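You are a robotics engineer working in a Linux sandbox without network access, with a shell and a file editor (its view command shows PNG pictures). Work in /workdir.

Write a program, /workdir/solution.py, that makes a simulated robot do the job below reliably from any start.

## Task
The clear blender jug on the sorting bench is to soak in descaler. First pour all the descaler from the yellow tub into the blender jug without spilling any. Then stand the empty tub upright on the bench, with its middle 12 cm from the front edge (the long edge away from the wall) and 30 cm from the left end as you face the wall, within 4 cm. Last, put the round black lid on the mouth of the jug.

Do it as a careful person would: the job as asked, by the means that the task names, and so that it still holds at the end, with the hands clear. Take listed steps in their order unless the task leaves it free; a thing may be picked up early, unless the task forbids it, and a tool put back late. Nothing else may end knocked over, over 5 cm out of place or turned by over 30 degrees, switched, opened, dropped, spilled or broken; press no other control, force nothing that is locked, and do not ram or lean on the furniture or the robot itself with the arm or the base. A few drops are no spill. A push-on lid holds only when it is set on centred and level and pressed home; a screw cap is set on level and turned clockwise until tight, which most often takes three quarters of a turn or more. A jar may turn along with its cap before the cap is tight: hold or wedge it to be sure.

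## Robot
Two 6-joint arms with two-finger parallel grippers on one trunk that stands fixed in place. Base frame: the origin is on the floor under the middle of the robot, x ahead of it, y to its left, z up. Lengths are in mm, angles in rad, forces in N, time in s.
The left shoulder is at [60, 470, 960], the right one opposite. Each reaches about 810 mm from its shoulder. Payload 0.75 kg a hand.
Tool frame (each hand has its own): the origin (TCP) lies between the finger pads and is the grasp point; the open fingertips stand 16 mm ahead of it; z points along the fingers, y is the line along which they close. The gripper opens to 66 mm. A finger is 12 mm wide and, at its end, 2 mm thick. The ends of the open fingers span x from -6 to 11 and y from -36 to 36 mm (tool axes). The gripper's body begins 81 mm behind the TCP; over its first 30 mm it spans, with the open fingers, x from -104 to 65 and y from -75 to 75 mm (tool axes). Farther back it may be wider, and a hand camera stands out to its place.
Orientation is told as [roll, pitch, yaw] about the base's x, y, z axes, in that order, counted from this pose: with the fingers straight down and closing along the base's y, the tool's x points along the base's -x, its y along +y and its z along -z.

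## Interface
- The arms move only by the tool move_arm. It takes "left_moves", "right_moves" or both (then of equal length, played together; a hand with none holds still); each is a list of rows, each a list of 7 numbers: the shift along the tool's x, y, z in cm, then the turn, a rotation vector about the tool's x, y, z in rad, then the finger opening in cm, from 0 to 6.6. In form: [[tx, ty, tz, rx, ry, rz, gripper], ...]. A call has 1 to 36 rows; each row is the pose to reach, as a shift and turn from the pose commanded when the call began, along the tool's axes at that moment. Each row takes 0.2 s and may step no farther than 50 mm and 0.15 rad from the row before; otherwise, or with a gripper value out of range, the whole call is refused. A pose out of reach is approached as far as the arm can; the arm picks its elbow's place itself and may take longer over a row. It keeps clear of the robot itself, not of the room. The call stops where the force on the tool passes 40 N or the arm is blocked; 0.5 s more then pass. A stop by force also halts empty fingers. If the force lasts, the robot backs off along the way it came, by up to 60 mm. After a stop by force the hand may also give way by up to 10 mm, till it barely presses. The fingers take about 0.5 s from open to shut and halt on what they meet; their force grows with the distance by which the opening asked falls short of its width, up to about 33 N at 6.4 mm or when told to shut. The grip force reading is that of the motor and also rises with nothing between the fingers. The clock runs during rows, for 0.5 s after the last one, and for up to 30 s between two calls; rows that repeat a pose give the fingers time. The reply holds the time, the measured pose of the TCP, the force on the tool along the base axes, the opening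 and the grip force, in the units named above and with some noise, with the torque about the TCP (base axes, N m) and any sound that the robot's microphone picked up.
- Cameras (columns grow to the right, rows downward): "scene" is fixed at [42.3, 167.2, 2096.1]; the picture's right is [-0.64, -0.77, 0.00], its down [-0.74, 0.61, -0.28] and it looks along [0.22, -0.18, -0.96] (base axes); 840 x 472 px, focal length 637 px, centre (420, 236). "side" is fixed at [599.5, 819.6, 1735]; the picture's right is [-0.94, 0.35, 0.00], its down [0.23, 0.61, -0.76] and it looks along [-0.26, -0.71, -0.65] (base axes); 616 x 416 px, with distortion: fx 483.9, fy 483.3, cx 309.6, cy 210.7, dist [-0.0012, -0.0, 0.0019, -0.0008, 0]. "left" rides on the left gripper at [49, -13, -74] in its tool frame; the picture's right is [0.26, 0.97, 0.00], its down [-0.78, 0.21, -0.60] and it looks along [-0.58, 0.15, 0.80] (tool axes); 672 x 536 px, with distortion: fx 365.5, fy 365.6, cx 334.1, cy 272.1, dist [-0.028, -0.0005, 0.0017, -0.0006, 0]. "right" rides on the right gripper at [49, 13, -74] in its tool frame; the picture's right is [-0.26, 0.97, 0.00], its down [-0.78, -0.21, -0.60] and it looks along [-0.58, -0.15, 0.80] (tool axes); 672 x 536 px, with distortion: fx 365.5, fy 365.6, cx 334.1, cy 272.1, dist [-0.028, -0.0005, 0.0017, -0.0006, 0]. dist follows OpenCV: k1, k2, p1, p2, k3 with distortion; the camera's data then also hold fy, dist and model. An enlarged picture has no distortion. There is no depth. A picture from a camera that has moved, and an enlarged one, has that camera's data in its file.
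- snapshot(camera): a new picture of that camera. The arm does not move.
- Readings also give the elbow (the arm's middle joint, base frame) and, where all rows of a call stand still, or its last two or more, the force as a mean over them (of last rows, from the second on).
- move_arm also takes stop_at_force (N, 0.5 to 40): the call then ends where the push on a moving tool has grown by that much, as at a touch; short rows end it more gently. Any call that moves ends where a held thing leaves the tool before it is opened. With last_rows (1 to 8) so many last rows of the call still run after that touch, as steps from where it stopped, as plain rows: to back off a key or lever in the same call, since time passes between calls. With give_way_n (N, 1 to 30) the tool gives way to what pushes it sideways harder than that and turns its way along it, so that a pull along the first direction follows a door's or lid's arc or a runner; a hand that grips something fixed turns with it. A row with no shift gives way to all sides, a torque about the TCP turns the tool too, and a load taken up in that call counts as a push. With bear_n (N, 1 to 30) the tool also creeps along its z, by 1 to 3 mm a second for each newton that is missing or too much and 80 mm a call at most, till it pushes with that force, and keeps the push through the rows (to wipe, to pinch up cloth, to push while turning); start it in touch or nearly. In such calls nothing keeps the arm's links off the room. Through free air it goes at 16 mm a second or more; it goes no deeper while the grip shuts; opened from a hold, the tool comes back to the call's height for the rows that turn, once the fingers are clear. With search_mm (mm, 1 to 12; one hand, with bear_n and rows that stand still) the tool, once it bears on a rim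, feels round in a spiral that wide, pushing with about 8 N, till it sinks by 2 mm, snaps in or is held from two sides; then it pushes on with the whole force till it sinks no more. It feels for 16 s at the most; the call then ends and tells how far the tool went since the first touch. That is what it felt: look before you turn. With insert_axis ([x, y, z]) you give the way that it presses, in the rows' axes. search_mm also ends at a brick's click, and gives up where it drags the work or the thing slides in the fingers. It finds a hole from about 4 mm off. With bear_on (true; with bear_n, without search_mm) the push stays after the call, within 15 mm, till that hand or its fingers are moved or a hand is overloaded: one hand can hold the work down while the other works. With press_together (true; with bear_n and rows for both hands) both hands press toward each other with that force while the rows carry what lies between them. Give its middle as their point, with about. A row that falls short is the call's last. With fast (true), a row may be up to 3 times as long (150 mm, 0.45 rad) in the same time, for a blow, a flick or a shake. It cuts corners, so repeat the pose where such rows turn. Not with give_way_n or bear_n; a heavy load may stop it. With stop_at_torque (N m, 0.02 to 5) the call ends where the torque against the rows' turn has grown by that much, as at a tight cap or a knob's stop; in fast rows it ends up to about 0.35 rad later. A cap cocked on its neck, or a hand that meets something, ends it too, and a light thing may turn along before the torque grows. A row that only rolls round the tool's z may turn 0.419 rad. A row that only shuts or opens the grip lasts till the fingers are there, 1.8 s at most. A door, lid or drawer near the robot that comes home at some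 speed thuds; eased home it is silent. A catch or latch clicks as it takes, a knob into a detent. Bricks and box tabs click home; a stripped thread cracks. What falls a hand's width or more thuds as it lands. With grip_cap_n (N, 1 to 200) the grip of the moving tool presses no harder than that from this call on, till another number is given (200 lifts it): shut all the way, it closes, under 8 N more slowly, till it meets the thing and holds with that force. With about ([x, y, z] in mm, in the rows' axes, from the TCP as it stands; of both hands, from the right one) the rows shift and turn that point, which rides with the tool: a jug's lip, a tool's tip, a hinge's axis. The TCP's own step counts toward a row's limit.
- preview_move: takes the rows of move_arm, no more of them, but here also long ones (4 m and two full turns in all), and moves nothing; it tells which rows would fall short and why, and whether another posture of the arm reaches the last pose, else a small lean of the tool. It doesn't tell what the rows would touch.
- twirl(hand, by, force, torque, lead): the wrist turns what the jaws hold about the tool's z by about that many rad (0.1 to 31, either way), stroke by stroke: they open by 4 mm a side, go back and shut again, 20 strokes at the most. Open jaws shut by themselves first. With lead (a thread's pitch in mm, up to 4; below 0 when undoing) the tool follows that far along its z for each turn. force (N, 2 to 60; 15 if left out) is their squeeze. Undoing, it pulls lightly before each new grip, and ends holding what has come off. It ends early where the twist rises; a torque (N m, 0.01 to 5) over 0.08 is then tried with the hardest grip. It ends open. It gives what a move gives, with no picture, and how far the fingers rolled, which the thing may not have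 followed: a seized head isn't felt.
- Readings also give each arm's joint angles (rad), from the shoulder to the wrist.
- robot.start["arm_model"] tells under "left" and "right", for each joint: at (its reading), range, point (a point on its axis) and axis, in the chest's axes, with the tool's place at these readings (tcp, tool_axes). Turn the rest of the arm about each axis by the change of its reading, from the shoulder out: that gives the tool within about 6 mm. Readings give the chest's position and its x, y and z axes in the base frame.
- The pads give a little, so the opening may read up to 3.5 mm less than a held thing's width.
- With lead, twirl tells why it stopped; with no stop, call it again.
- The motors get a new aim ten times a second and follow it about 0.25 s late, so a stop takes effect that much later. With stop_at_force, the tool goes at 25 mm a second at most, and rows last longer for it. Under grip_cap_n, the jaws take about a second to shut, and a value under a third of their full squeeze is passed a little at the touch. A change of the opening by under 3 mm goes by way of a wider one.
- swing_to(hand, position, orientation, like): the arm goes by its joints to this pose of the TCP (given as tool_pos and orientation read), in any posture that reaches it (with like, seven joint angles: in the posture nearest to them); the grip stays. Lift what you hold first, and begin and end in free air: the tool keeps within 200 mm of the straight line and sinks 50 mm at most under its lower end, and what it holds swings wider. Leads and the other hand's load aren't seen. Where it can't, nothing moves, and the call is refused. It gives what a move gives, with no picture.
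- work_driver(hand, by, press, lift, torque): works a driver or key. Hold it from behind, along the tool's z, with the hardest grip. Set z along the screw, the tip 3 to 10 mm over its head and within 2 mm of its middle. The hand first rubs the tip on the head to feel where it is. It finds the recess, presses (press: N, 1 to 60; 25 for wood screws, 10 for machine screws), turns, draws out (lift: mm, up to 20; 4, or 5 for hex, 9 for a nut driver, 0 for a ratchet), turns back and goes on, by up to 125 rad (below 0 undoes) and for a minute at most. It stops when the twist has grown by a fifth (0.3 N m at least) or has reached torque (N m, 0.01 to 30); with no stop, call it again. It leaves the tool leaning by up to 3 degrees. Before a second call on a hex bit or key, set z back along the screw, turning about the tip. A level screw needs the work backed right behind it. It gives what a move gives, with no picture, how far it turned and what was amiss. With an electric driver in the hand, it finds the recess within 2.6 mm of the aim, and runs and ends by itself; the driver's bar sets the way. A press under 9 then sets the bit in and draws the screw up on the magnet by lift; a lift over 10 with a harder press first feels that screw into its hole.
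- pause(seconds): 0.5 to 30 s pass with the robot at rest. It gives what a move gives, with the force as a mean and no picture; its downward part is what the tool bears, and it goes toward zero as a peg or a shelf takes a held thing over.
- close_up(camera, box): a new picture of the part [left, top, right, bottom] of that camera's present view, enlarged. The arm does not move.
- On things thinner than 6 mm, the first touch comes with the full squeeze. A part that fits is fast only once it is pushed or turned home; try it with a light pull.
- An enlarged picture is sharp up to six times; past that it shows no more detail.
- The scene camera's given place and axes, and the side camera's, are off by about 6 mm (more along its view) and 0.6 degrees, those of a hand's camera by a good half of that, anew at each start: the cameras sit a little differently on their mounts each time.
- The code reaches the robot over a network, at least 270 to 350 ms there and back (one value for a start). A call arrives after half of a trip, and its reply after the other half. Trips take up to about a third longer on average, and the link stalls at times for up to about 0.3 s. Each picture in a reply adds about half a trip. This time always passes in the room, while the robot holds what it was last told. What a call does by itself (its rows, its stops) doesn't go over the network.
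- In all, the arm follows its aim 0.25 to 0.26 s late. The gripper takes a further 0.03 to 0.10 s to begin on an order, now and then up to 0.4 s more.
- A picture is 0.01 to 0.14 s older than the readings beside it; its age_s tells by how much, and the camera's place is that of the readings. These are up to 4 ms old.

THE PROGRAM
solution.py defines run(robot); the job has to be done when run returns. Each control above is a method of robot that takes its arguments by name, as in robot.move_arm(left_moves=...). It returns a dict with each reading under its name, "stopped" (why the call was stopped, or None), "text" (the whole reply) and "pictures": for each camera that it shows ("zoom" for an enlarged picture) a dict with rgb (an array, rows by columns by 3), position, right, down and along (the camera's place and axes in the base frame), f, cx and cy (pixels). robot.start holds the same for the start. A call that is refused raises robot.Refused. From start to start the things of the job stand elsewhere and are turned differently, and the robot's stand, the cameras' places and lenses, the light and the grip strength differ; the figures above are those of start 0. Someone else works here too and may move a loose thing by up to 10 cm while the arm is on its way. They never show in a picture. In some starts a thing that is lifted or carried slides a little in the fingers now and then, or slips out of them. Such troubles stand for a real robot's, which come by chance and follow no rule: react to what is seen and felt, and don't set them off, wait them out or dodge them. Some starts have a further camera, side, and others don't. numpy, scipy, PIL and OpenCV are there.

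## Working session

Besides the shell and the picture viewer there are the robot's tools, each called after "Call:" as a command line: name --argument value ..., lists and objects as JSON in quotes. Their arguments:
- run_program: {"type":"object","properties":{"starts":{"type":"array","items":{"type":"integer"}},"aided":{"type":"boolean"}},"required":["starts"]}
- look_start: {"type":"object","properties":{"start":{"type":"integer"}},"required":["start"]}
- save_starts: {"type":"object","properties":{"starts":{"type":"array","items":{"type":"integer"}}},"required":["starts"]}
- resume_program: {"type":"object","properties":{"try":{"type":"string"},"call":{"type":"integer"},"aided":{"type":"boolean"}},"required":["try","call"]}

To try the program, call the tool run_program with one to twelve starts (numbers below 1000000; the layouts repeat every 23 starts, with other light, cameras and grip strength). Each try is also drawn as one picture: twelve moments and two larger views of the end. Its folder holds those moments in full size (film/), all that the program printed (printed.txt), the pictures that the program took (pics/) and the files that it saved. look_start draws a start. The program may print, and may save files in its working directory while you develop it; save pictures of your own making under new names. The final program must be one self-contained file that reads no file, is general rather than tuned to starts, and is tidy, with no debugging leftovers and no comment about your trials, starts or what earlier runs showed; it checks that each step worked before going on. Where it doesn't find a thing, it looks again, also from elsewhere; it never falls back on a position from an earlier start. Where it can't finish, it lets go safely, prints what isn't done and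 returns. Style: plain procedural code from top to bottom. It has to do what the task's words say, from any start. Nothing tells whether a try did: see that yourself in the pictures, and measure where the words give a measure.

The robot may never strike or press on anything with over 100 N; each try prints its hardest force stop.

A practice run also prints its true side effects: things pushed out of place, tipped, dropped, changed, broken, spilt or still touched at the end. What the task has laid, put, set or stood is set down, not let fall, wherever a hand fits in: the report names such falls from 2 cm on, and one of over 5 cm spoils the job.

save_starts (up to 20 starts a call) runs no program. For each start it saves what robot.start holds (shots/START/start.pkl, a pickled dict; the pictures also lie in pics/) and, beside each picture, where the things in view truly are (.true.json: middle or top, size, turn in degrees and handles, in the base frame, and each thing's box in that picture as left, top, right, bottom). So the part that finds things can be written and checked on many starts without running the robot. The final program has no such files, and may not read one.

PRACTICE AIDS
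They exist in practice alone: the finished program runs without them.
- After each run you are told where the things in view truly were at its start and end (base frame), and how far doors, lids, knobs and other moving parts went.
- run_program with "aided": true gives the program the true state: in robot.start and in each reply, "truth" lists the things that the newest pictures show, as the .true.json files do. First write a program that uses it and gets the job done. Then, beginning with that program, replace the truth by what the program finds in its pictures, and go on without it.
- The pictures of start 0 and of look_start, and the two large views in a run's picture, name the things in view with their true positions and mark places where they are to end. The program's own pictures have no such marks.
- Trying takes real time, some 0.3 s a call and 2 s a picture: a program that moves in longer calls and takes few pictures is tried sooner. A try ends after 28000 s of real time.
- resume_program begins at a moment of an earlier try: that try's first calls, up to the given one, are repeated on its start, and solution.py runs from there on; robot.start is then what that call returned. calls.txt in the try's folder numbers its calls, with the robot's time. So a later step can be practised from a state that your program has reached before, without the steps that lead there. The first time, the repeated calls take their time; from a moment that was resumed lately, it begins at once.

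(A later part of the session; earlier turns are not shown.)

```bash
cd /workdir; cat src/c_plan.py
```

```text
# ---------------------------------------------------------------- keeping clear of things

def box_gap(points, pose, low, high):
    """How far the points are outside a box that is given in a pose's frame."""
    beyond = np.abs((points - pose[0]) @ pose[1] - np.add(low, high) / 2) - np.subtract(high, low) / 2
    return np.linalg.norm(np.maximum(beyond, 0), axis=-1) + np.minimum(beyond.max(-1), 0)


def cylinder_gap(points, pose, radius, height):
    d = points - pose[0]
    out, over = np.hypot(d[..., 0], d[..., 1]) - radius, d[..., 2] - height
    return np.hypot(np.maximum(out, 0), np.maximum(over, 0)) + np.minimum(np.maximum(out, over), 0)


def room_gap(points, world, ignore=()):
    """How far the points are from the nearest known thing in the room."""
    frames = dict(world, robot=ORIGIN, wall=world.get('bench'))
    return np.min([gap(points, frames[name], *size) for gap, shapes in ((box_gap, BOXES), (cylinder_gap, CYLINDERS))
                   for name, *size in shapes if frames.get(name) and name not in ignore], 0)


def clearance(hand, q, tool_balls, world, ignore=()):
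    """The least gap between an arm at the joint angles q and the room or the other arm."""
    centres, radii = arm_balls(hand, q, tool_balls)
    other, other_radii = world[HANDS[hand == 'left']]
    square = (centres ** 2).sum(-1)[..., None] - 2 * centres @ other.T + (other ** 2).sum(-1)
    to_other = (np.sqrt(np.maximum(square, 0)) - other_radii - 25).min(-1)
    return (np.minimum(room_gap(centres, world, ignore), to_other) - radii).min(-1)


def with_arms_home(world):
    return dict(world, **{hand: arm_balls(hand, HOME, hand_balls(hand, OPEN['lid'])) for hand in HANDS})


def load_balls(name, hold):
    """Balls that make up the tub or the lid, in the frame of the tool that holds it in the pose hold."""
    if name == 'tub':
        radius = 12
        edge = ring(*(TUB_HALF - 10), 0, 22)[0]
        centres = np.concatenate([edge + z * UP for z in (10, 40, 70)])
    else:
        radius = 13
        centres = ring(*[LID_RADIUS - 12] * 3, 20)[0] + 13 * UP
    return np.c_[place(hold, centres), np.full(len(centres), radius)]


def with_load(balls, name, pose):
    """The balls, and more that cover the tub or the lid in a pose."""
    load = load_balls(name, pose)
    return np.r_[balls[0], load[:, :3], [middle_of(name, pose)]], np.r_[balls[1], load[:, 3] + 10, 50]


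def jug_share(world, balls):
    """How much of the jug's cone or rim the scene camera sees past the balls."""
    return max(share_in_view(world['eye'], part, world['jug'], balls) for part in ('cone', 'rim'))


def jug_share_past(hand, name, grip, pose, world):
    """The same past an arm that holds the tub or the lid in a pose."""
    centres, radii = arm_balls(hand, solve(hand, compose(pose, grip))[0], hand_balls(hand, WIDTH[name]))
    return jug_share(world, with_load((centres, radii + 15), name, pose))


def ease(hand, poses, tool_balls, world, ignore=()):
    """Joint angles for tool poses, and how comfortable each is: 1 is roomy, under 0 cannot be done."""
    q, slack = solve(hand, poses)
    rating = np.minimum(slack / .3, 1)
    able = rating > 0
    if able.any():
        rating[able] = np.minimum(rating[able], clearance(hand, q[able], tool_balls, world, ignore) / 40)
    return q, rating


def laden_balls(hand, name, grip):
    return np.r_[hand_balls(hand, WIDTH[name]), load_balls(name, inverse(grip))]


def bent_paths(hand, start, goal, bends, hold):
    """Tool poses along the line between two sets of joint angles, bent by a shift and a yaw at three points."""
    t = np.linspace(0, 1, 41)[:, None]
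    p, R = forward(hand, start + t * (goal - start))[0]
    if hold is not None:
        tilts = tilt_of(R @ hold[1])
        R = levelling(R @ hold[1], np.maximum(tilts[0] * (1 - 2 * t[:, 0]), tilts[-1] * (2 * t[:, 0] - 1))) @ R
    bend = np.c_[7 * t * (1 - t) ** 5, 16 * t ** 2 * (1 - t) ** 2, 7 * t ** 5 * (1 - t)] * [2, 1, 2] @ bends
    return p + bend[..., :3], turn(2, bend[..., 3] / 300) @ R


def route(hand, start, goal, tool_balls, world, ignore=(), hold=None):
    """Tool poses from the joint angles start to goal, clear of the room, or None. A held thing is kept level."""
    ends = np.array([start, goal])
    end_gap, end_slack = clearance(hand, ends, tool_balls, world, ignore), solve(hand, forward(hand, ends)[0])[1]
    rng, mean, spread = np.random.default_rng(0), np.zeros((3, 4)), np.full((3, 4), 60.)
    best = np.inf, np.zeros((3, 4)), None
    for attempt in range(14):
        bends = np.r_[[best[1]], rng.normal(mean, spread, (59, 3, 4))]
        p, R = bent_paths(hand, start, goal, bends, hold)
        q, slack = solve(hand, (p, R))
        jumps = np.abs(np.diff(q, axis=1)).max(-1)
        gone = np.c_[np.zeros(len(p)), np.cumsum(np.linalg.norm(np.diff(p, axis=1), axis=-1) + 100 * jumps, 1)]
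        wanted = np.minimum(45, np.minimum(end_gap[0] + .1 * gone, end_gap[1] + .1 * (gone[:, -1:] - gone)))
        short = np.maximum(wanted - clearance(hand, q, tool_balls, world, ignore), 0) / (np.maximum(wanted, 0) / 3 + 3)
        strain = np.maximum(min(.12, end_slack.min()) - slack, 0) / .06
        worst = np.maximum(np.maximum(short, strain).max(1), jumps.max(1) / .35 * (jumps.max(1) > .35))
        cost = gone[:, -1] + 400 * worst + 800 * (short + strain).mean(1)
        order = cost.argsort()
        best = worst[order[0]], bends[order[0]], (p[order[0]], R[order[0]])
        if best[0] < .3 and (attempt > 2 or order[0] == attempt == 0):
            break
        mean, spread = bends[order[:6]].mean(0), .5 * spread + .5 * bends[order[:6]].std(0) + 2
    return best[2] if best[0] < 1 else None


# ---------------------------------------------------------------- choosing grips

def leaning_tool(heading, lean, side):
    """A tool that leans from straight down toward a heading; its fingers close across that heading."""
    return turn(2, heading) @ turn(1, np.pi - lean) @ turn(2, np.pi * side)


def backed_off(tool, by):
    """The tool's pose on its way in to a grip, this far short of it."""
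    return shifted(tool, by * unit(.25 * UP - tool[1][..., 2]))


def clears_tub(frame, grip, half, out):
    """Whether the hand stays off the tub on its way in to a grip on the wall at x = out of a frame in the tub."""
    way_in = compose(inverse(frame), backed_off(grip, np.arange(0, 41, 5.)[:, None]))
    walls = [((-out, y - TUB_WALL / 2, 0), (out, y + TUB_WALL / 2, TUB_HEIGHT)) for y in np.array([-1, 1]) * (half - TUB_WALL / 2)]
    return all((box_gap(place(way_in, balls[:, :3] * [1, 0, 1]), ORIGIN, *wall) - balls[:, 3]).min() > least
               for balls, least in ((palm_balls('left'), 6), (FINGER_BALLS, 4)) for wall in walls)


@cache
def tub_grips():
    """Tool poses in the tub's frame that pinch one wall, as near its middle as the hand's shape allows."""
    grips = []
    for wall in (0, 1):
        frame, (out, half) = (np.zeros(3), turn(2, wall * np.pi / 2)), np.roll(TUB_HALF, wall)
        for lean in np.radians([0, 15, 25, 35, 42, 49, 55]):
            for way, side in ((1, 0), (1, 1), (-1, 0), (-1, 1))[:4 if lean else 2]:
                tries = [compose(frame, (np.array([out - TUB_WALL / 2, way * ahead, TUB_HEIGHT - 12]),
                                         leaning_tool(way * np.pi / 2, lean, side))) for ahead in range(0, 21, 2)]
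                grips += [grip for grip in tries if clears_tub(frame, grip, half, out)][:1]
    return grips


def lid_grips():
    """Tool poses in the lid's frame that pinch the knob with the fingertips just over the flange."""
    grips = []
    for lean, side in product(np.radians(np.arange(15, 66, 5)), (0, 1)):
        R = leaning_tool(0., lean, side)
        pad = R @ [4.5, 0, 10]
        lowest = (R @ [[0, 9], [0, 0], [16, 16]])[2].min()
        grips.append((np.array([-pad[0], -pad[1], LID_FLANGE + 3 - lowest]), R))
    return grips


def hands_and_grips(name):
    return [(hand, grip) for hand in HANDS for grip in (tub_grips() if name == 'tub' else lid_grips())]


def turned_about(spots, yaws):
    """Level poses on each of the spots with each of the yaws."""
    return np.repeat(spots, len(yaws), 0), np.tile(turn(2, yaws), (len(spots), 1, 1))


def one_of(poses, index):
    return poses[0][index], poses[1][index]


def grip_ease(hand, name, poses, grip, world):
    """How comfortable it is to come in to a grip, to lift, and to leave, for each of a thing's poses."""
    tool = compose(poses, grip)
    places = [backed_off(tool, by)[0] for by in (0, APPROACH / 2, APPROACH)] + [tool[0] + LIFT * UP]
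    q, slack = solve(hand, (np.array(places), tool[1]))
    rating = np.where(np.abs(q - q[0]).max((0, 2)) < 1, np.minimum(slack.min(0) / .3, 1), -1)
    able = rating > .1
    if able.any():
        balls, support = hand_balls(hand, OPEN[name]), 'jug' if poses[0][0, 2] > BENCH_Z + 100 else 'bench'
        rating[able] = np.min([rating[able], clearance(hand, q[:, able], balls, world, (name, support)).min(0) / 40,
                               clearance(hand, q[0, able], palm_balls(hand), world, (name,)) / 25], 0)
    return rating


def best_way_round(hand, name, grip, world):
    """Of the poses in which a thing looks the same, the one that suits a grip best, as (ease, pose)."""
    spot, R = world[name]
    poses = turned_about([spot], np.arctan2(R[1, 0], R[0, 0]) + (YAWS[::len(YAWS) // 2] if name == 'tub' else YAWS))
    rating = grip_ease(hand, name, poses, grip, world)
    return rating.max(), one_of(poses, rating.argmax())


def look_pose(hand, name, pose, grip, world):
    """A tool pose near the way in to a grip from which the hand's camera sees all of a thing, clear of the fingers."""
    pitch, away = (grid.ravel() for grid in np.meshgrid(np.radians([0, -15, 15, -30, 30]), [285, 245, 205]))
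    R, way_in = pose[1] @ grip[1] @ turn(1, pitch), backed_off(compose(pose, grip), APPROACH)
    ray = R @ OVER_FINGERS
    poses = middle_of(name, pose) - away[:, None] * ray - R @ CAMERA, R
    q, rating = ease(hand, poses, hand_balls(hand, OPEN[name]), world)
    way = np.abs(q - solve(hand, way_in)[0]).max(1)
    merit = np.minimum(rating, .6) + np.interp(-ray[:, 2], (0, .7, .9, 1), (0, .7, .7, .5)) + away / 1000 - .3 * way
    return one_of(poses, np.where(rating > .2, merit, -np.inf).argmax()) if rating.max() > .2 else way_in


def standing_room(name, poses, world):
    """How much room a thing has round it in each of the poses: 1 is enough."""
    body = load_balls(name, ORIGIN)
    return np.minimum((room_gap(place(poses, body[:, :3]), world, (name, 'bench')) - body[:, 3]).min(-1) / 20, 1)


def best_rest(hand, name, grip, spots, costs, world):
    """The best pose in which to set a held thing down on one of the spots, as (ease less the spot's cost, pose)."""
    poses = turned_about(spots, YAWS)
    rating = standing_room(name, poses, world)
    able = rating > .1
    if able.any():
        rating[able] = np.minimum(rating[able], grip_ease(hand, name, one_of(poses, able), grip, world))
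    rating = np.where(rating > .1, rating * (1 - np.repeat(costs, len(YAWS))), -1)
    return rating.max(), one_of(poses, rating.argmax())


def rest_on_spot(hand, grip, world):
    """The best pose for the held tub on its spot or a little off it, as (ease, pose)."""
    best = -1, None
    for off in (0, 12, 24):
        spots = place(world['bench'], TUB_SPOT + off * turn(2, np.arange(8 if off else 1) * np.pi / 4)[:, :, 0])
        if best[0] < 1 - off / 40:
            best = max(best, best_rest(hand, 'tub', grip, spots, [off / 40] * len(spots), world), key=lambda rest: rest[0])
    return best


def bench_spots(world):
    return place(world['bench'], np.array([[x, y, 0.] for x in range(-160, 161, 40) for y in range(-260, 221, 40)]))


def seat_of(jug):
    return jug[0] + (JUG_HEIGHT - LID_SKIRT) * UP


def rest_on_jug(hand, grip, world):
    """The best pose for the held lid on the jug, as (ease, pose); the scene camera should see its edge."""
    poses = turned_about([seat_of(world['jug'])], YAWS)
    rating = grip_ease(hand, 'lid', poses, grip, world)
    edge = ring(*[LID_RADIUS] * 3, 15)[0] + poses[0][0] + 18 * UP
    for k in np.nonzero(rating > .1)[0]:
        balls = arm_balls(hand, solve(hand, compose(one_of(poses, k), grip))[0], hand_balls(hand, WIDTH['lid']))
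        rating[k] *= np.interp(hidden(world['eye'], edge, (balls[0], balls[1] + 8)).mean(), [.3, .6, .8], [1, .8, .3])
    return rating.max(), one_of(poses, rating.argmax())


POUR_TILTS, BRINK, DRAINED = np.radians([15, 30, 45, 60, 75, 90, 104]), np.radians(35), np.radians(98)


def tipped(foot, spout, heading, tilt):
    """The tub tilted toward its direction spout, which faces heading, with that corner edge over a jug's foot."""
    degrees = np.degrees(tilt)
    lip = np.r_[np.sign([np.cos(spout), np.sin(spout)]) * (TUB_HALF - 3), TUB_HEIGHT]
    ahead = np.interp(degrees, [0, 30, 45, 60, 75, 90, 105], [-20, 5, 18, 22, 17, 6, 2])
    over = np.interp(degrees, [0, 30, 45, 60, 75, 90, 105], [130, 112, 92, 72, 55, 39, 35])
    R = turn(2, heading) @ turn(1, tilt) @ turn(2, -spout)
    offset = np.stack(np.broadcast_arrays(ahead * np.cos(heading), ahead * np.sin(heading), JUG_HEIGHT + over), -1)
    return foot + offset - R @ lip, R


def pour_pose(world, way, tilt):
    """The tub's pose at a tilt; a way to pour is (offset from the jug's middle, spout, a heading for each tilt)."""
    offset, spout, headings = way
    return tipped(world['jug'][0] + offset, spout, np.interp(tilt, POUR_TILTS, headings), tilt)


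def best_headings(q, rating):
    """Of the tables of joint angles and ease by tilt and heading, the easiest smooth run of headings: (ease, headings)."""
    best, came_from = rating[0], []
    for k in range(1, len(POUR_TILTS)):
        options = np.array([np.where(np.abs(np.roll(q[k - 1], by, 0) - q[k]).max(1) < .7,
                                     np.minimum(np.roll(best, by), rating[k]) - .02 * abs(by), -1) for by in (-1, 0, 1)])
        best = options.max(0)
        came_from.append(options.argmax(0) - 1)
    path = [best.argmax()]
    for step in came_from[::-1]:
        path.insert(0, path[0] - step[path[0] % len(YAWS)])
    return best.max(), YAWS[1] * np.array(path)


def best_pour(hand, grip, world):
    """The best way to pour with a grip, over a corner away from the fingers and with the jug in sight: (ease, way)."""
    held_wall = np.sign(grip[1][:2, 1] @ grip[0][:2]) * grip[1][:2, 1]
    corners = [corner for corner in ((1, 1), (-1, 1), (-1, -1), (1, -1)) if np.dot(corner, held_wall) < 0]
    best = -1, None
    for nearer, angle, corner in product((0, 20), np.radians([45, 22, 68]), corners):
        worth = (.6 if nearer else 1) * (1 if abs(angle - np.pi / 4) < .1 else .95)
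        offset = nearer * unit((SHOULDER[hand] - world['jug'][0]) * (1 - UP))
        spout = np.arctan2(corner[1] * np.sin(angle), corner[0] * np.cos(angle))
        poses = compose(tipped(world['jug'][0] + offset, spout, YAWS, POUR_TILTS[:, None]), grip)
        if worth * min(solve(hand, poses)[1].max(1).min() / .3, 1) <= max(best[0], .05):
            continue
        rating, headings = best_headings(*ease(hand, poses, hand_balls(hand, WIDTH['tub']), world, ('tub',)))
        way = offset, spout, headings
        worth *= np.interp(jug_share_past(hand, 'tub', grip, pour_pose(world, way, BRINK), world), (.25, .5), (.75, 1))
        if rating * worth > best[0]:
            best = rating * worth, way
    return best


# A use is (ease, hand, grip, the pose that the thing is first carried to).

def pouring_uses(world):
    uses = []
    for hand, grip in hands_and_grips('tub'):
        rating, way = best_pour(hand, grip, world)
        if rating > .15:
            rating = min(rating, .45 + .55 * max(rest_on_spot(hand, grip, world)[0], 0))
            uses.append((rating, hand, grip, pour_pose(world, way, POUR_TILTS[0])))
    return uses


def resting_uses(grips, rest):
    """The uses of (hand, grip) pairs that end in the pose which rest(hand, grip) gives."""
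    rests = [(*rest(hand, grip), hand, grip) for hand, grip in grips]
    return [(rating, hand, grip, shifted(pose, LIFT * UP)) for rating, pose, hand, grip in rests if rating > .15]


def standing_uses(world):
    return resting_uses(hands_and_grips('tub'), lambda hand, grip: rest_on_spot(hand, grip, world))


def covering_uses(world):
    return resting_uses(hands_and_grips('lid'), lambda hand, grip: rest_on_jug(hand, grip, world))


def regrip_places(name, uses, world):
    """Poses on the bench in which a thing can be gripped anew for one of the uses, and how well."""
    spots = bench_spots(world)
    poses = turned_about(spots, YAWS)
    room, later = standing_room(name, poses, world), np.zeros(len(poses[0]))
    for rating, hand, grip, _ in sorted(uses, key=lambda use: -use[0])[:10]:
        able = (room > .5) & (later < rating)
        if able.any():
            later[able] = np.clip(grip_ease(hand, name, one_of(poses, able), grip, world), later[able], rating)
    later = later.reshape(len(spots), 2 if name == 'tub' else len(YAWS), -1)
    later = np.minimum(np.broadcast_to(later.max(1, keepdims=True), later.shape).ravel(), room)
    later -= np.linalg.norm(poses[0] - world[name][0], axis=1) / 2000
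    return one_of(poses, later > .2), later[later > .2]


def rest_for_regrip(hand, name, grip, places, world):
    """The best of the places for a new grip to set a held thing down on, as (ease, pose)."""
    poses, later = places
    if not len(later):
        return -1, None
    rating = np.minimum(grip_ease(hand, name, poses, grip, world), later)
    return rating.max(), one_of(poses, rating.argmax())


def detour_uses(name, uses, world):
    """The uses that take a thing to a place on the bench where it can be gripped anew for one of the given uses."""
    places = regrip_places(name, uses, world)
    firsts = sorted(hands_and_grips(name), key=lambda first: -best_way_round(first[0], name, first[1], world)[0])
    return resting_uses(firsts[:8], lambda hand, grip: rest_for_regrip(hand, name, grip, places, world))


def choose(name, uses, world, failed):
    """The use that is best all the way from where the thing is, as (ease, hand, grip, its pose now, its next pose).

    A grip counts for less if it is like one of the failed ones, which are given as (thing, hand, tool's axes).
    """
    plans = []
    for rating, hand, grip, goal in uses:
        first, pose = best_way_round(hand, name, grip, world)
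        alike = sum(np.sum(axes * (pose[1] @ grip[1])) > 2.8 for *what, axes in failed if what == [name, hand])
        if min(first, rating) > .15:
            plans.append(((.7 * min(first, rating) + .15 * (first + rating)) * .8 ** alike, hand, grip, pose, goal))
    for plan in sorted(plans, key=lambda plan: -plan[0])[:12]:
        _, hand, grip, pose, goal = plan
        ends = [solve(hand, compose(end, grip))[0] for end in (shifted(pose, LIFT * UP), goal)]
        if route(hand, *ends, laden_balls(hand, name, grip), world, (name,), inverse(grip)):
            return plan
    return None
```

```bash
cd /workdir; cat src/d_move.py src/e_look.py
```

```text
# ---------------------------------------------------------------- moving

def tool_pose(state, hand):
    reading = state['reading']
    R = Rotation.from_euler('xyz', reading[hand + '_orientation']).as_matrix() * [-1, 1, -1]
    return np.array(reading[hand + '_tool_pos']), R


def joints(state, hand):
    return solve(hand, tool_pose(state, hand))[0]


def held_grip(state):
    """The tool's pose, as it is read, in the frame of the held thing."""
    held = state['held']
    return turned(inverse(held['seen']), state['bias'][held['hand']].T)


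def held_pose(state):
    return compose(tool_pose(state, state['held']['hand']), inverse(held_grip(state)))


def pressed(state, hand):
    """Whether the hand bears on something below it: it is pushed up harder than the joints' friction accounts for."""
    lever = tool_pose(state, hand)[0] - SHOULDER[hand]
    return np.cross(lever, state['reading'][hand + '_wrist_force']) @ unit(np.cross(lever, UP)) > 5500


def take_in(state, reading):
    state['reading'] = reading
    for hand in HANDS:
        state['world'][hand] = arm_balls(hand, joints(state, hand), hand_balls(hand, reading[hand + '_gripper_width']))


def play(state, hand, poses):
    """One call that takes the tool from where it is read to be through the poses, leading the joints by their lag."""
    q, sides = np.r_[[joints(state, hand)], solve(hand, poses)[0]], [state['sides'][hand]]
    for step in np.diff(q, axis=0):
        sides.append(np.clip(sides[-1] + np.clip(step / .002, -1, 1), -1, 1))
    aims = forward(hand, q + trailing(hand, q, np.array(sides)))[0]
    p, R = compose(inverse(one_of(aims, 0)), one_of(aims, slice(1, None)))
    rows = np.c_[p / 10, Rotation.from_matrix(R).as_rotvec(), np.full(len(p), state['opening'][hand] / 10)]
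    try:
        take_in(state, state['robot'].move_arm(**{hand + '_moves': rows.tolist()}))
    except state['robot'].Refused as refusal:
        raise Trouble(f'a move was refused: {refusal}')
    stopped = state['reading']['stopped']
    state['sides'][hand] = np.zeros(6) if stopped else sides[-1]
    if stopped:
        raise Trouble(f'the {hand} arm stopped: {stopped}')


def nudge(state, hand, by, rows=1):
    p, R = tool_pose(state, hand)
    play(state, hand, (p + np.outer(np.arange(1, rows + 1) / rows, by), np.array([R] * rows)))


def follow(state, hand, path, stride):
    """Move along a path of tool poses by at most stride a row, easing in and out of every call."""
    turns = Rotation.from_matrix(path[1])
    steps = np.maximum(np.linalg.norm(np.diff(path[0], axis=0), axis=1), 280 * (turns[:-1].inv() * turns[1:]).magnitude())
    gone = np.r_[0, np.cumsum(steps + 1e-3)]
    calls = int(np.ceil(1.5 * gone[-1] / stride / 36))
    t = np.linspace(0, 1, max(int(np.ceil(1.5 * gone[-1] / stride / calls)), 3) + 1)
    for call in range(calls):
        s = (call + t * t * (3 - 2 * t)) / calls * gone[-1]
        p = np.stack([np.interp(s, gone, axis) for axis in path[0].T], -1)
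        R = Slerp(gone, turns)(np.minimum(s, gone[-1])).as_matrix()
        now = tool_pose(state, hand)
        fading = 1 - t[:, None]
        p, R = p + fading * (now[0] - p[0]), rotation(fading * Rotation.from_matrix(now[1] @ R[0].T).as_rotvec()) @ R
        play(state, hand, (p[1:], R[1:]))


def go_straight(state, hand, goal, stride=12, within=np.inf):
    """Move the tool straight to a pose, and correct until it is read to be within that distance of it."""
    for _ in range(8):
        now = tool_pose(state, hand)
        follow(state, hand, (np.array([now[0], goal[0]]), np.array([now[1], goal[1]])), stride)
        if np.linalg.norm(tool_pose(state, hand)[0] - goal[0]) < within or pressed(state, hand):
            break


def rise(state, hand, by, stride=8):
    """Go straight up, if the arm reaches there."""
    goal = shifted(tool_pose(state, hand), by * UP)
    for _ in range(8 if solve(hand, goal)[1] > 0 else 0):
        go_straight(state, hand, goal, stride)
        if tool_pose(state, hand)[0][2] > goal[0][2] - max(by / 4, 4):
            break


def travel(state, hand, goal):
    """Take an empty hand to a tool pose by a clear route."""
    path = route(hand, joints(state, hand), solve(hand, goal)[0], hand_balls(hand, state['opening'][hand]),
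                 state['world'])
    if path is None:
        raise Trouble(f'the {hand} arm finds no clear route')
    follow(state, hand, path, 28)
    go_straight(state, hand, goal, within=10)


def back_off(state, hand):
    """Draw an open hand back from the thing between its fingers, as far as the arm comfortably goes."""
    rise(state, hand, 8)
    ways = backed_off(tool_pose(state, hand), np.arange(10, APPROACH + 1, 10)[:, None])
    reach = np.cumprod(solve(hand, ways)[1] > 0).sum()
    if reach:
        go_straight(state, hand, (ways[0][reach - 1], ways[1]))


def go_home(state):
    for hand in HANDS:
        if np.abs(joints(state, hand) - HOME).max() > .15:
            travel(state, hand, forward(hand, HOME)[0])


def lower(state, hand, most):
    """Go down in short steps, by at most this much, until the hand stops following; tells whether it did."""
    heights = [tool_pose(state, hand)[0][2]]
    while heights[0] - heights[-1] < most:
        nudge(state, hand, -2.5 * UP)
        heights.append(tool_pose(state, hand)[0][2])
        if len(heights) > 7 and heights[-5] - heights[-1] < 3.5:
            return True
    return False

# ---------------------------------------------------------------- looking

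def scene_picture(state):
    return dict(state['robot'].snapshot(camera='scene')['pictures']['scene'], position=state['world']['eye'])


def zoom_on(state, point, radius):
    """An enlarged picture from the scene camera of what lies within radius of a point."""
    scene = dict(state['scene'], position=state['world']['eye'])
    size = np.array(scene['rgb'].shape[1::-1])
    half = size * min(radius * scene['f'] / np.linalg.norm(point - scene['position']) / size[1], .5)
    middle = np.clip(project(scene, point), half, size - half)
    reply = state['robot'].close_up(camera='scene', box=np.r_[middle - half, middle + half].tolist())
    return dict(reply['pictures']['zoom'], position=scene['position'])


def hand_camera(state, hand):
    """A hand's camera in the tool's frame, corrected by where the last reading's picture shows the fingers."""
    reading = state['reading']
    pic = carried(reading['pictures'][hand], inverse(tool_pose(state, hand)))
    fingers, quality = fit(pic, ORIGIN, lambda eye: finger_outline(eye, reading[hand + '_gripper_width']), dark_step,
                           (np.zeros((0, 3)), np.zeros(0)), 4, .006)
    return carried(pic, inverse(fingers)) if quality > .8 else pic


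def hand_view(state, hand, frame):
    """A picture from a hand's camera, and the balls round its fingers, for the hand in the pose frame."""
    pic = dict(state['cameras'][hand], rgb=state['robot'].snapshot(camera=hand)['pictures'][hand]['rgb'])
    fingers = finger_balls(state['reading'][hand + '_gripper_width'])
    return carried(pic, frame), (place(frame, fingers[:, :3]), fingers[:, 3] + 3)


def arms_in_the_way(state, margin=15):
    centres, radii = (np.concatenate(parts) for parts in zip(*(state['world'][hand] for hand in HANDS)))
    return centres, radii + margin


def shift_scene(state, by):
    """Shift all that the scene camera tells along the bench, so that it agrees with an arm."""
    world, by = state['world'], by * (1 - UP)
    world.update({name: shifted(world[name], by) for name in THINGS}, eye=world['eye'] + by)


def close_look(state, name, pose, shift, lean=EXACT):
    """The pose in which the scene camera shows the tub or the lid near the given one, or None."""
    pic = zoom_on(state, middle_of(name, pose), 125)
    return match(pic, name, pose, arms_in_the_way(state), shift, (lean, lean, .06 if name == 'tub' else EXACT))


def before_the_jug(state):
    """Balls round the arms and what they hold."""
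    balls = arms_in_the_way(state)
    return with_load(balls, state['held']['name'], held_pose(state)) if state['held'] else balls


def look_at_jug(state, jug, shift):
    """The pose in which the scene camera shows the jug's cone or rim near the given one, or None."""
    pic, balls = zoom_on(state, jug[0] + 130 * UP, 140), before_the_jug(state)
    cone = match(pic, 'cone', jug, balls, (shift, shift, EXACT))
    if share_in_view(pic['position'], 'rim', cone or jug, balls) < .4:
        return cone
    return match(pic, 'rim', cone or jug, balls, (3, 3, EXACT)) or cone


def views(state):
    """Pictures of the bench, each with what is in its way: twice from the scene camera, then from each hand."""
    for _ in range(2):
        yield scene_picture(state), arms_in_the_way(state)
    for hand, side in zip(HANDS, (1, -1)):
        home = forward(hand, HOME)[0]
        go_straight(state, hand, (np.array([260., side * 230, 1230]), turn(2, -side * .7) @ home[1]), 25)
        view = hand_view(state, hand, tool_pose(state, hand))
        go_straight(state, hand, home, 25)
        yield view


def locate(state, name, pic, in_the_way):
    """The pose in which a picture of the bench shows a thing, made exact by a closer look, or None."""
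    world, level = state['world'], (15, 15, EXACT)
    if name == 'tub':
        rough = find_tub(pic)
        return rough and (close_look(state, name, rough, level) or rough)
    if name == 'jug':
        closer = (look_at_jug(state, rough, 15) for rough in likely_jugs(pic, world['bench'], in_the_way))
        return next((on_bench(jug[0], handle_yaw(pic, jug)) for jug in closer if jug), None)
    wood = wood_tone(pic, world['tub'][0])
    if name == 'lid':
        closer = (close_look(state, name, rough, level) for rough in likely_lids(pic, world['bench'], wood, in_the_way))
        return next((lid for lid in closer if lid), None)
    if name == 'bench':
        return find_bench(pic, wood)
    return find_scale(pic, world['bench'], wood, in_the_way, [world[thing] for thing in LOOSE])


def survey(state, names):
    """Find the named things anew, and any that are not yet known, with the arms out of the way."""
    go_home(state)
    missing = [name for name in THINGS if name in names or name not in state['world']]
    for pic, in_the_way in views(state):
        while missing and (pose := locate(state, missing[0], pic, in_the_way)):
            state['world'][missing.pop(0)] = pose
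        if not missing:
            return
    raise Trouble(f'the cameras do not show the {missing[0]}')


def sight(state, hand, name, pose, shift, lean):
    """Where a hand's camera shows the tub or the lid to stand near a pose, or None.

    The thing stands level, so any slant that it shows tells how the hand is turned from its reading: its bias.
    """
    tool = turned(tool_pose(state, hand), state['bias'][hand])
    pic, fingers = hand_view(state, hand, tool)
    seen = match(pic, name, pose, fingers, shift, (lean, lean, lean if name == 'tub' else EXACT))
    if seen is None:
        return None
    error = pose[1] @ seen[1].T
    state['bias'][hand] = state['bias'][hand] @ tool[1].T @ error @ tool[1]
    return tool[0] + error @ (seen[0] - tool[0]), pose[1]
```

```bash
cd /workdir; cat src/f_job.py
```

```text
# ---------------------------------------------------------------- picking up, carrying and setting down

def gripping(state, hand, name):
    low, high = (1, 8) if name == 'tub' else (42, 56)
    return low < state['reading'][hand + '_gripper_width'] < high and state['reading'][hand + '_finger_force'] > 5


def set_fingers(state, hand, opening):
    state['opening'][hand] = opening
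    nudge(state, hand, np.zeros(3), 4)


def check_hold(state, play_across=.5):
    """Make sure that the thing is still in the hand, and note how it has slid; tells whether the camera showed that."""
    held = state['held']
    if not gripping(state, held['hand'], held['name']):
        raise Trouble(f"the {held['name']} has slipped from the fingers")
    pic, fingers = hand_view(state, held['hand'], ORIGIN)
    seen = match(pic, held['name'], held['seen'], fingers, (2, play_across, 2),
                 (play_across / 100, .03, play_across / 100), widen=True)
    held['seen'] = seen or held['seen']
    return seen is not None


def align_scene(state, shift):
    """Make the scene camera agree with the arm about the held thing; tells whether it showed that thing.

    A marked slant about the line between the fingers means that the thing has turned in them.
    """
    held, balls = state['held'], arms_in_the_way(state)
    name, pinch = held['name'], tool_pose(state, held['hand'])[1][:, 1]
    pic = zoom_on(state, middle_of(name, held_pose(state)), 125)
    for _ in range(3):
        pose = held_pose(state)
        seen = match(pic, name, pose, balls, (shift, shift, 1), .04, widen=name == 'tub')
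        if seen is None:
            return False
        slant = Rotation.from_matrix(seen[1] @ pose[1].T).as_rotvec() @ pinch
        if name == 'lid' or abs(slant) < .06:
            break
        held['seen'] = compose((np.zeros(3), turn(1, slant)), held['seen'])
    shift_scene(state, middle_of(name, pose) - middle_of(name, seen))
    return True


def first_sight(state, name, hand, grip, pose):
    """Look at a thing from a little way off, with the scene camera and the hand's; gives its pose as the arm has it."""
    travel(state, hand, look_pose(hand, name, pose, grip, state['world']))
    shown = share_in_view(state['world']['eye'], name, pose, arms_in_the_way(state)) > .3
    there = close_look(state, name, pose, (5, 5, EXACT)) if shown else pose
    if there is None or np.linalg.norm(there[0] - pose[0]) > 10:
        raise Trouble(f'the {name} is no longer where it was')
    seen = sight(state, hand, name, pose, (16, 16, 10), .05)
    if seen is None:
        raise Trouble(f'the {hand} camera does not show the {name} where it should be')
    if shown:
        shift_scene(state, seen[0] - there[0])
    state['world'][name] = np.r_[seen[0][:2], pose[0][2]], pose[1]
    return seen


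def pick_up(state, name, hand, grip, pose):
    """Grip a thing that stands in a pose, guided by the hand's camera, and lift it."""
    def way_in(short):
        return turned(backed_off(compose(pose, grip), short), state['bias'][hand].T)

    state['opening'][hand], state['bias'][hand] = OPEN[name], np.eye(3)
    state['last_grip'] = name, hand, pose[1] @ grip[1]
    pose = first_sight(state, name, hand, grip, pose)
    travel(state, hand, way_in(APPROACH))
    for short, shift, lean in ((55, 5, .02), (25, 3, .01), (6, 2, .007)):
        go_straight(state, hand, way_in(short), 10, within=4)
        seen = sight(state, hand, name, pose, shift, lean)
        if seen is None and short > 50:
            raise Trouble(f'the {hand} camera has lost sight of the {name}')
        pose = seen or pose
    go_straight(state, hand, way_in(0), 8, within=2.5)
    if np.linalg.norm(tool_pose(state, hand)[0] - way_in(0)[0]) > 6:
        raise Trouble(f'the fingers do not get to their place on the {name}')
    if name == 'lid':
        nudge(state, hand, -7 * UP, 4)  # The knob is low, so the fingertips go right down to the flange.
    set_fingers(state, hand, 0.)
    seen = compose(inverse(turned(tool_pose(state, hand), state['bias'][hand])), pose)
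    state['held'] = {'hand': hand, 'name': name, 'seen': seen}
    if not gripping(state, hand, name):
        raise Trouble(f'the fingers missed the {name}')
    check_hold(state, play_across=2)
    rise(state, hand, LIFT)
    check_hold(state)
    align_scene(state, 10)


def carry(state, goal):
    """Take the held thing to a pose by a clear route, keeping it level."""
    hand, name, grip = state['held']['hand'], state['held']['name'], held_grip(state)
    rise(state, hand, 6)
    q, slack = solve(hand, compose(goal, grip))
    path = slack > 0 and route(hand, joints(state, hand), q, laden_balls(hand, name, grip), state['world'], (name,), inverse(grip))
    if not path:
        raise Trouble(f'there is no clear route for the {name}')
    follow(state, hand, path, 18)
    check_hold(state)


def bring(state, goal, stride=10, within=np.inf):
    """Take the held thing straight to a pose."""
    go_straight(state, state['held']['hand'], compose(goal, held_grip(state)), stride, within)


def let_go(state):
    hand, name = state['held']['hand'], state['held']['name']
    if gripping(state, hand, name):
        state['world'][name] = held_pose(state)
    state['held'] = None
    set_fingers(state, hand, OPEN[name])
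    back_off(state, hand)


def put_down(state, rating, rest):
    """Stand the held thing on the bench in the pose rest, which the arm reaches with that ease."""
    if rating < .05:
        raise Trouble(f"there is no room to set the {state['held']['name']} down")
    carry(state, shifted(rest, LIFT * UP))
    align_scene(state, 10)
    bring(state, shifted(rest, 18 * UP), within=4)
    if not lower(state, state['held']['hand'], 40):
        raise Trouble(f"the {state['held']['name']} does not come to rest on the bench")
    let_go(state)


def put_down_for(state, uses):
    """Stand the held thing where it can be gripped anew for one of the uses."""
    hand, name, world = state['held']['hand'], state['held']['name'], state['world']
    places = regrip_places(name, uses, with_arms_home(world))
    put_down(state, *rest_for_regrip(hand, name, held_grip(state), places, world))


def take(state, name, find_uses):
    """Pick a thing up with a grip that suits its use, after shifting it on the bench if it stands badly for that."""
    world = state['world']
    uses = find_uses(world)
    plan = choose(name, uses, world, state['failed'])
    if plan is None or plan[0] < .55:
        detour = choose(name, detour_uses(name, uses, world), world, state['failed'])
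        if detour and (plan is None or detour[0] > plan[0] + .2):
            pick_up(state, name, *detour[1:4])
            put_down_for(state, uses)
            survey(state, LOOSE)
            plan = choose(name, find_uses(world), world, state['failed'])
    if plan is None:
        raise Trouble(f'the {name} is out of reach')
    pick_up(state, name, *plan[1:4])


def lookout_near(state, goal):
    """A pose for the held thing near goal in which it and the arm hide little of the jug from the scene camera."""
    hand, name, grip, world = state['held']['hand'], state['held']['name'], held_grip(state), state['world']
    offsets = np.concatenate([np.zeros((1, 3))] + [r * turn(2, YAWS[::3])[:, :, 0] for r in (50, 90, 130, 170)])
    poses = goal[0] + offsets, np.array([goal[1]] * len(offsets))
    q, rating = ease(hand, compose(poses, grip), laden_balls(hand, name, grip), world, (name,))
    merit = np.full(len(q), -1.)
    for k in np.nonzero((rating > .3) & (np.abs(q - q[0]).max(1) < 1))[0]:
        share = jug_share_past(hand, name, grip, one_of(poses, k), world)
        merit[k] = min(share, .9) - np.linalg.norm(offsets[k]) / 800
    return one_of(poses, merit.argmax())


def jug_has_stayed(state):
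    """Look at the jug past the held thing and note where it is; tells whether that is about where it was."""
    world, before, balls = state['world'], state['world']['jug'], before_the_jug(state)
    share = jug_share(world, balls)
    jug = look_at_jug(state, before, 5) or locate(state, 'jug', scene_picture(state), balls)
    if jug is None and share > .45:
        raise Trouble('the jug is no longer where it was')
    stayed = jug is None or np.linalg.norm(jug[0] - before[0]) < 12
    if share > .6 or not stayed:
        world['jug'] = jug
    return stayed


# ---------------------------------------------------------------- the job

def tip(state, way, last, stride):
    """Tilt the held tub over the jug from its present angle to another."""
    poses = pour_pose(state['world'], way, np.linspace(tilt_of(held_pose(state)[1]), last, 40))
    follow(state, state['held']['hand'], compose(poses, held_grip(state)), stride)


def aim_tub(state):
    """Bring the tub over the jug and tilt it to just short of pouring; gives the way to pour, or None."""
    world = state['world']
    rating, way = best_pour(state['held']['hand'], held_grip(state), world)
    if rating < .08:
        raise Trouble('this grip does not reach the jug')
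    carry(state, lookout_near(state, pour_pose(world, way, POUR_TILTS[0])))
    align_scene(state, 10)
    if not jug_has_stayed(state):
        return None
    bring(state, pour_pose(world, way, POUR_TILTS[0]), within=6)
    tip(state, way, BRINK, 12)
    if not check_hold(state) | align_scene(state, 8):
        raise Trouble('no camera shows how the tub hangs over the jug')
    if not jug_has_stayed(state):
        return None
    bring(state, pour_pose(world, way, BRINK), within=4)
    return way


def empty_tub(state, way):
    """Tip the tub past level, let it drain, and tip it back whatever happens; tells whether it was past level."""
    try:
        for stride in (7, 5):
            tip(state, way, POUR_TILTS[-1], stride)
            take_in(state, state['robot'].pause(seconds=4))
            check_hold(state)
            align_scene(state, 8)
            if tilt_of(held_pose(state)[1]) > DRAINED:
                return True
        return False
    finally:
        rise(state, state['held']['hand'], 8)
        tip(state, (way[0] + 8 * UP, *way[1:]), POUR_TILTS[0], 14)


def pour_descaler(state):
    survey(state, LOOSE)
    take(state, 'tub', pouring_uses)
    for _ in range(2):
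        way = aim_tub(state) or aim_tub(state) or aim_tub(state)
        if way is None:
            raise Trouble('the jug does not stay in place')
        if not empty_tub(state, way):
            raise Trouble('the tub does not tip far enough')
        check_hold(state)
        tub = held_pose(state)
        if not shows_liquid(zoom_on(state, middle_of('tub', tub), 125), tub, arms_in_the_way(state)):
            return


def tub_on_spot(world):
    spot = place(world['bench'], TUB_SPOT[None])[0]
    return np.linalg.norm((world['tub'][0] - spot)[:2]) < 30


def stand_tub(state):
    world = state['world']
    if state['held'] and rest_on_spot(state['held']['hand'], held_grip(state), world)[0] < .1:
        put_down_for(state, standing_uses(with_arms_home(world)))
    if not state['held']:
        survey(state, ('tub',))
        if tub_on_spot(world):
            return
        take(state, 'tub', standing_uses)
    put_down(state, *rest_on_spot(state['held']['hand'], held_grip(state), world))
    survey(state, ('tub',))
    if not tub_on_spot(world):
        raise Trouble('the tub stands off its spot')


def aim_lid(state):
    """Bring the lid to hover level over the middle of the jug's mouth; tells whether the jug has stayed meanwhile."""
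    world = state['world']
    rating, (seat, R) = rest_on_jug(state['held']['hand'], held_grip(state), world)
    if rating < .05:
        raise Trouble('this grip does not reach the jug')
    carry(state, lookout_near(state, (seat + (LIFT + 5) * UP, R)))
    if not jug_has_stayed(state):
        return False
    bring(state, (seat_of(world['jug']) + (LIFT + 3) * UP, R), within=4)
    check_hold(state)
    if not jug_has_stayed(state):
        return False
    for shift, height in ((8, 25), (4, 20), (3, 18), (3, 17)):
        if not align_scene(state, shift):
            raise Trouble('the scene camera does not show the lid over the jug')
        if height < 20 and np.linalg.norm((held_pose(state)[0] - world['jug'][0])[:2]) < 1.5:
            break
        bring(state, (seat_of(world['jug']) + height * UP, R), 6, within=1.5)
    return True


def seat_lid(state):
    """Lower the held lid into the jug's mouth; if it stops high and off the middle, lift it off again."""
    hand, seat = state['held']['hand'], seat_of(state['world']['jug'])
    if lower(state, hand, 35):
        if held_pose(state)[0][2] < seat[2] + 7:
            return True
        lid = close_look(state, 'lid', (seat, np.eye(3)), (5, 5, EXACT), .04)
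        if lid and np.linalg.norm(lid[0] - seat) < 3.5:
            return True
    rise(state, hand, LIFT)
    return False


def lid_on_jug(state):
    """With the hands clear, look at the jug: the pose of the lid if it lies on top, or None."""
    go_home(state)
    jug = state['world']['jug']
    if match(zoom_on(state, jug[0] + 130 * UP, 140), 'cone', jug, arms_in_the_way(state), (3, 3, EXACT)) and False:
        return None
    return close_look(state, 'lid', (seat_of(jug), np.eye(3)), (10, 10, EXACT), .06)


def seated(lid, jug):
    return lid is not None and np.linalg.norm(lid[0] - seat_of(jug)) < 5.5 and tilt_of(lid[1]) < .07


def cover_jug(state):
    world = state['world']
    lid = lid_on_jug(state)
    if seated(lid, world['jug']):
        world['lid'] = lid
        return
    if lid:
        world['lid'] = lid
    else:
        survey(state, ('jug', 'lid'))
    take(state, 'lid', covering_uses)
    if not any(aim_lid(state) and seat_lid(state) for _ in range(4)):
        raise Trouble('the lid does not go into the mouth of the jug')
    let_go(state)
    if not seated(lid_on_jug(state), world['jug']):
        raise Trouble('the lid does not sit in the mouth of the jug')


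def clear_away(state):
    """Stand whatever is held on the bench, open the hands and take them home."""
    held, world = state['held'], state['world']
    if held and gripping(state, held['hand'], held['name']):
        spots = bench_spots(world)
        costs = np.linalg.norm(spots - world[held['name']][0], axis=1) / 1000
        put_down(state, *best_rest(held['hand'], held['name'], held_grip(state), spots, costs, world))
    elif held:
        let_go(state)
    for hand in HANDS:
        if clearance(hand, joints(state, hand), finger_balls(0), world) < 15:
            back_off(state, hand)
    go_home(state)


def attempt(step, state):
    """Run a step; tells whether it worked."""
    try:
        step(state)
    except Trouble as trouble:
        print(f'Trouble: {trouble}.')
        return False
    return True


def run(robot):
    scene = robot.start['pictures']['scene']
    state = {'robot': robot, 'scene': scene, 'world': {'eye': np.array(scene['position'])}, 'held': None, 'failed': [],
             'opening': dict.fromkeys(HANDS, OPEN['lid']), 'sides': dict.fromkeys(HANDS, np.zeros(6)), 'bias': {}}
    take_in(state, robot.start)
    state['cameras'] = {hand: hand_camera(state, hand) for hand in HANDS}
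    steps = [('pour the descaler into the jug', pour_descaler), ('stand the tub on its spot', stand_tub),
             ('put the lid on the jug', cover_jug), ('leave the tub on its spot', stand_tub)]
    tries_left = 8
    while steps and tries_left:
        state['last_grip'] = None
        if attempt(steps[0][1], state):
            steps.pop(0)
            continue
        state['failed'] += [state['last_grip']] if state['last_grip'] else []
        tries_left = tries_left - 1 if any(attempt(clear_away, state) for _ in range(4)) else 0
    for what, _ in steps:
        print(f'Not done: {what}.')
```

```bash
cd /workdir; cat dev/harness.py dev/t15.py dev/t4.py dev/t20.py dev/lg.sh dev/ed.py
```

```text
"""Runs main.run with a log of what it believes, beside the truth where the run is aided. The truth is never used."""
import sys,time,os,pickle; sys.path.insert(0,'/workdir/dev')
import numpy as np, cv2, main as M
from PIL import Image
from scipy.spatial.transform import Rotation
np.set_printoptions(precision=1,suppress=True,linewidth=220)
NAMES={'flat cell tub':'tub','blender jug':'jug','blender lid':'lid'}
LOG=open('log.txt','w'); T={}; N=[0,0]; S=[None]; AIM=[None]
def log(*a): print(*a,file=LOG,flush=True)
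def rv(R): return np.degrees(Rotation.from_matrix(R).as_rotvec())
class Spy:
    def __init__(s,r): s.r=r; s.start=r.start; s.Refused=r.Refused; s.note(r.start)
    def note(s,rep):
        for t in rep.get('truth') or []:
            if t['name'] in NAMES: T[NAMES[t['name']]]=(N[0],t)
    def __getattr__(s,k):
        def f(**kw):
            N[0]+=1; rep=getattr(s.r,k)(**kw); s.note(rep)
            if k=='move_arm':
                h=[x for x in kw if 'moves' in x][0][:-6]; rows=np.array(kw[h+'_moves'])
                log(f'   #{N[0]} {h} n{len(rows)} t{rep["time_s"]}',np.array(rep[h+'_tool_pos']),'miss',np.array(rep[h+'_tool_pos'])-AIM[0][0][-1],'%.1f'%np.linalg.norm(rv(M.tool_pose({'reading':rep},h)[1]@AIM[0][1][-1].T)),'F',np.array(rep[h+'_wrist_force']),'w',rep[h+'_gripper_width'],rep[h+'_finger_force'],rep['stopped'] or '',*[v for k2,v in rep.items() if 'sound' in k2 or 'hear' in k2])
            return rep
        return f
def true(name):
    if name not in T or T[name][0]<N[0]-1: return ''
    t=T[name][1]; c=np.array(t['centre'])
    if name=='jug': a=np.radians(t['yaw']); c=c-25*np.array([np.cos(a),np.sin(a),0])
    return f"TRUE {c} yaw {t['yaw']} tilt {t['tilt']}"
def centre(name,pose): return pose[0]+pose[1][:,2]*{'tub':40,'lid':19.5}.get(name,103)
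def wrap(name,after=None,before=None):
    f=getattr(M,name)
    def g(*a,**k):
        if before: before(*a,**k)
        r=f(*a,**k)
        if after: after(r,*a,**k)
        return r
    setattr(M,name,g)
def on_fit(r,pic,pose,outline,step,balls,shift,lean):
    name=outline.__name__[:-8] or 'fingers'; N[1]+=1
    X,uv,_=M.outline_in_view(pic,r[0],outline,balls)
    im=((pic['rgb']/255.)**.75*255).astype(np.uint8)
    for u in uv[::2]: cv2.circle(im,(int(u[0]*8-4),int(u[1]*8-4)),10,(255,0,0),-1,cv2.LINE_AA,3)
    Image.fromarray(im).save(f'fit{N[0]:03d}_{name}.jpg',quality=85)
    if not os.path.exists(f'fit{N[0]:03d}_{name}.pkl'): pickle.dump((dict(pic,rgb=cv2.imencode('.png',pic['rgb'])[1]),pose,balls,shift,lean,r,true({'cone':'jug','rim':'jug'}.get(name,name))),open(f'fit{N[0]:03d}_{name}.pkl','wb'))
    log(f' fit #{N[0]} {name} {"hand" if "dist" in pic else "scene"} q {r[1]:.2f} n {len(X)} d',centre(name,r[0])-centre(name,pose),rv(r[0][1]@pose[1].T),'at',centre(name,r[0]),'tilt %.1f'%np.degrees(M.tilt_of(r[0][1])),true({'cone':'jug','rim':'jug'}.get(name,name)))
def on_held(tag):
    def f(r,state,*a,**k):
        if state['held']:
            n=state['held']['name']; p=M.held_pose(state)
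            log(f'{tag} {r}: held {n}',centre(n,p),'tilt %.1f'%np.degrees(M.tilt_of(p[1])),true(n),'bias',rv(state['bias'][state['held']['hand']]),'shift',state['scene_shift'])
    return f
def on_choose(r,name,uses,world,failed):
    log('choose',name,len(uses),None if r is None else (round(float(r[0]),2),r[1],r[2][0],'lean %.0f'%np.degrees(np.pi-M.tilt_of(r[2][1])),'up' if r[2][1][2,0]>0 else 'dn',r[4][0]))
def on_survey(r,state,names):
    for n in M.THINGS: log('survey',n,state['world'][n][0],'yaw %.0f'%rv(state['world'][n][1])[2],true(n))
wrap('play',before=lambda st,h,p: AIM.__setitem__(0,p)); wrap('fit',on_fit); wrap('choose',on_choose); wrap('survey',on_survey)
for n in ('check_hold','align_scene'): wrap(n,on_held(n))
for n in ('pick_up','travel','empty_tub','seat_lid','carry','put_down','lower','let_go','aim_tub','aim_lid','tip','go_home','clear_away','jug_has_stayed','pour_descaler','stand_tub','cover_jug'):
    wrap(n,before=lambda *a,n=n,**k: log(f'== {n} #{N[0]}'))
wrap('lower',lambda r,state,*a: (S[0].snapshot(camera='scene') if 'truth' in S[0].start else 0,on_held('lowered')(r,state)))
wrap('sight',lambda r,state,hand,name,*a: log('sight',name,r and centre(name,r),true(name),'bias',rv(state['bias'][hand])))
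def on_liquid(r,pic,tub,balls): log('liquid',r); Image.fromarray(pic['rgb']).save(f'liq{N[0]:03d}.jpg')
wrap('shows_liquid',on_liquid)
wrap('best_pour',lambda r,hand,grip,world: log('pour rating %.2f'%r[0]) if sys._getframe(2).f_code.co_name=='aim_tub' else 0)
def run(robot):
    t=time.time(); S[0]=Spy(robot); M.print=lambda *a: (print(*a),log('PRINT',*a))
    M.run(S[0]); print('real %.0f s, calls %d'%(time.time()-t,N[0]))
from t4 import *
import pickle
def look(name,p,w):
    _,h,g,pose,_=p; lp=look_pose(h,name,pose,g,w); q,sl=solve(h,lp); mid=place(inverse(lp),middle_of(name,pose)[None])[0]
    pitch=rv((pose[1]@g[1]).T@lp[1])[1]
    wi=backed_off(compose(pose,g),APPROACH)
    r1=route(h,HOME,q,hand_balls(h,OPEN[name]),w); r2=route(h,q,solve(h,wi)[0],hand_balls(h,OPEN[name]),w)
    print('      look mid',mid,'pitch %.0f slack %.2f'%(pitch,sl),'routes',r1 is not None,r2 is not None,'elev %.0f'%np.degrees(np.arcsin(-(lp[1]@OVER_FINGERS)[2])),flush=True)
for s in map(int,sys.argv[1:]):
    w=wd(s)
    for name in ('tub','lid'):
        eye=loadpic(f'/workdir/shots/{s}/pics/000_scene.png')['position']
        u=pouring_uses(w) if name=='tub' else covering_uses(w,eye); p=choose(name,u,w,[])
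        print(s,name,len(u),show(p))
        if p is None or p[0]<.55:
            d=choose(name,detour_uses(name,u,w),w,[]); print('      detour',show(d))
            if d and (p is None or d[0]>p[0]+.2): p=d
        if p: look(name,p,w)
        w['tub']=compose(w['bench'],(TUB_SPOT,np.eye(3)))
from dbg import *
import plan,time
def wd(s):
    W=plan.world(truth(s)); w={k:on_bench(W[k][0],W[k][1]) for k in('bench','scale','tub','jug','lid')}
    if s%23==3: w['scale']=compose(w['bench'],(np.array([-137,-170,0.]),np.eye(3)))
    for h in HANDS: w[h]=arm_balls(h,HOME,hand_balls(h,66))
    return w
def show(p):
    if p is None: return 'None'
    rt,h,g,a,b=p
    return f"{rt:.2f} {h} {g[0]} lean {np.degrees(np.pi-tilt_of(g[1])):.0f} {'up' if g[1][2,0]>0 else 'dn'} -> {b[0]}"
if __name__=='__main__':
  for s in range(23):
    w=wd(s);t=time.time();u=pouring_uses(w);p=choose('tub',u,w,[])
    print(s,'tub',len(u),show(p),round(time.time()-t,1))
    if p is None or p[0]<.55: print('      detour',show(choose('tub',detour_uses('tub',u,w),w,[])),round(time.time()-t,1))
    w['tub']=compose(w['bench'],(TUB_SPOT,np.eye(3)));t=time.time()
    eye=loadpic(f'/workdir/shots/{s}/pics/000_scene.png')['position']
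    u=covering_uses(w,eye);p=choose('lid',u,w,[])
    print(s,'lid',len(u),show(p),round(time.time()-t,1))
    if p is None or p[0]<.55: print('      detour',show(choose('lid',detour_uses('lid',u,w),w,[])),round(time.time()-t,1))
# does the lid's outline fit an uncovered jug?
import sys,pickle,glob,cv2; sys.path.insert(0,'dev')
from main import *
for f in sorted(glob.glob('runs/01[78]*/fit*_cone.pkl')):
    pic,pose,balls,shift,lean,r,t=pickle.load(open(f,'rb')); pic['rgb']=cv2.imdecode(pic['rgb'],1)
    if r[1]>.9: print(f[5:],'%.2f'%fit(pic,(seat_of(r[0]),np.eye(3)),lid_outline,dark_step,balls,(10,10,EXACT),(.06,.06,EXACT))[1],end=' | ')
#!/bin/bash
# short log
for r in "$@"; do echo "=== $r"; grep -h 'PRINT\|^choose\|rating\|^lowered\|^liquid\|False\|None\|== clear\|== empty\|stop\|blocked' runs/$r*/log.txt | cut -c1-170; done
def sub(f,a,b,n=1):
    f='/workdir/src/'+f; s=open(f).read(); assert s.count(a)==n,(f,a,s.count(a)); open(f,'w').write(s.replace(a,b))
def func(f,name,new):
    """Replace a whole top-level function."""
    import re
    f='/workdir/src/'+f; s=open(f).read()
    m=re.search(r'^def '+name+r'\(.*?(?=\n\n\n|\n\Z)',s,re.S|re.M); assert m,(f,name)
    s=s[:m.start()]+new.strip('\n')+s[m.end():] if new else s[:m.start()]+s[m.end()+3:]
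    open(f,'w').write(s)
```

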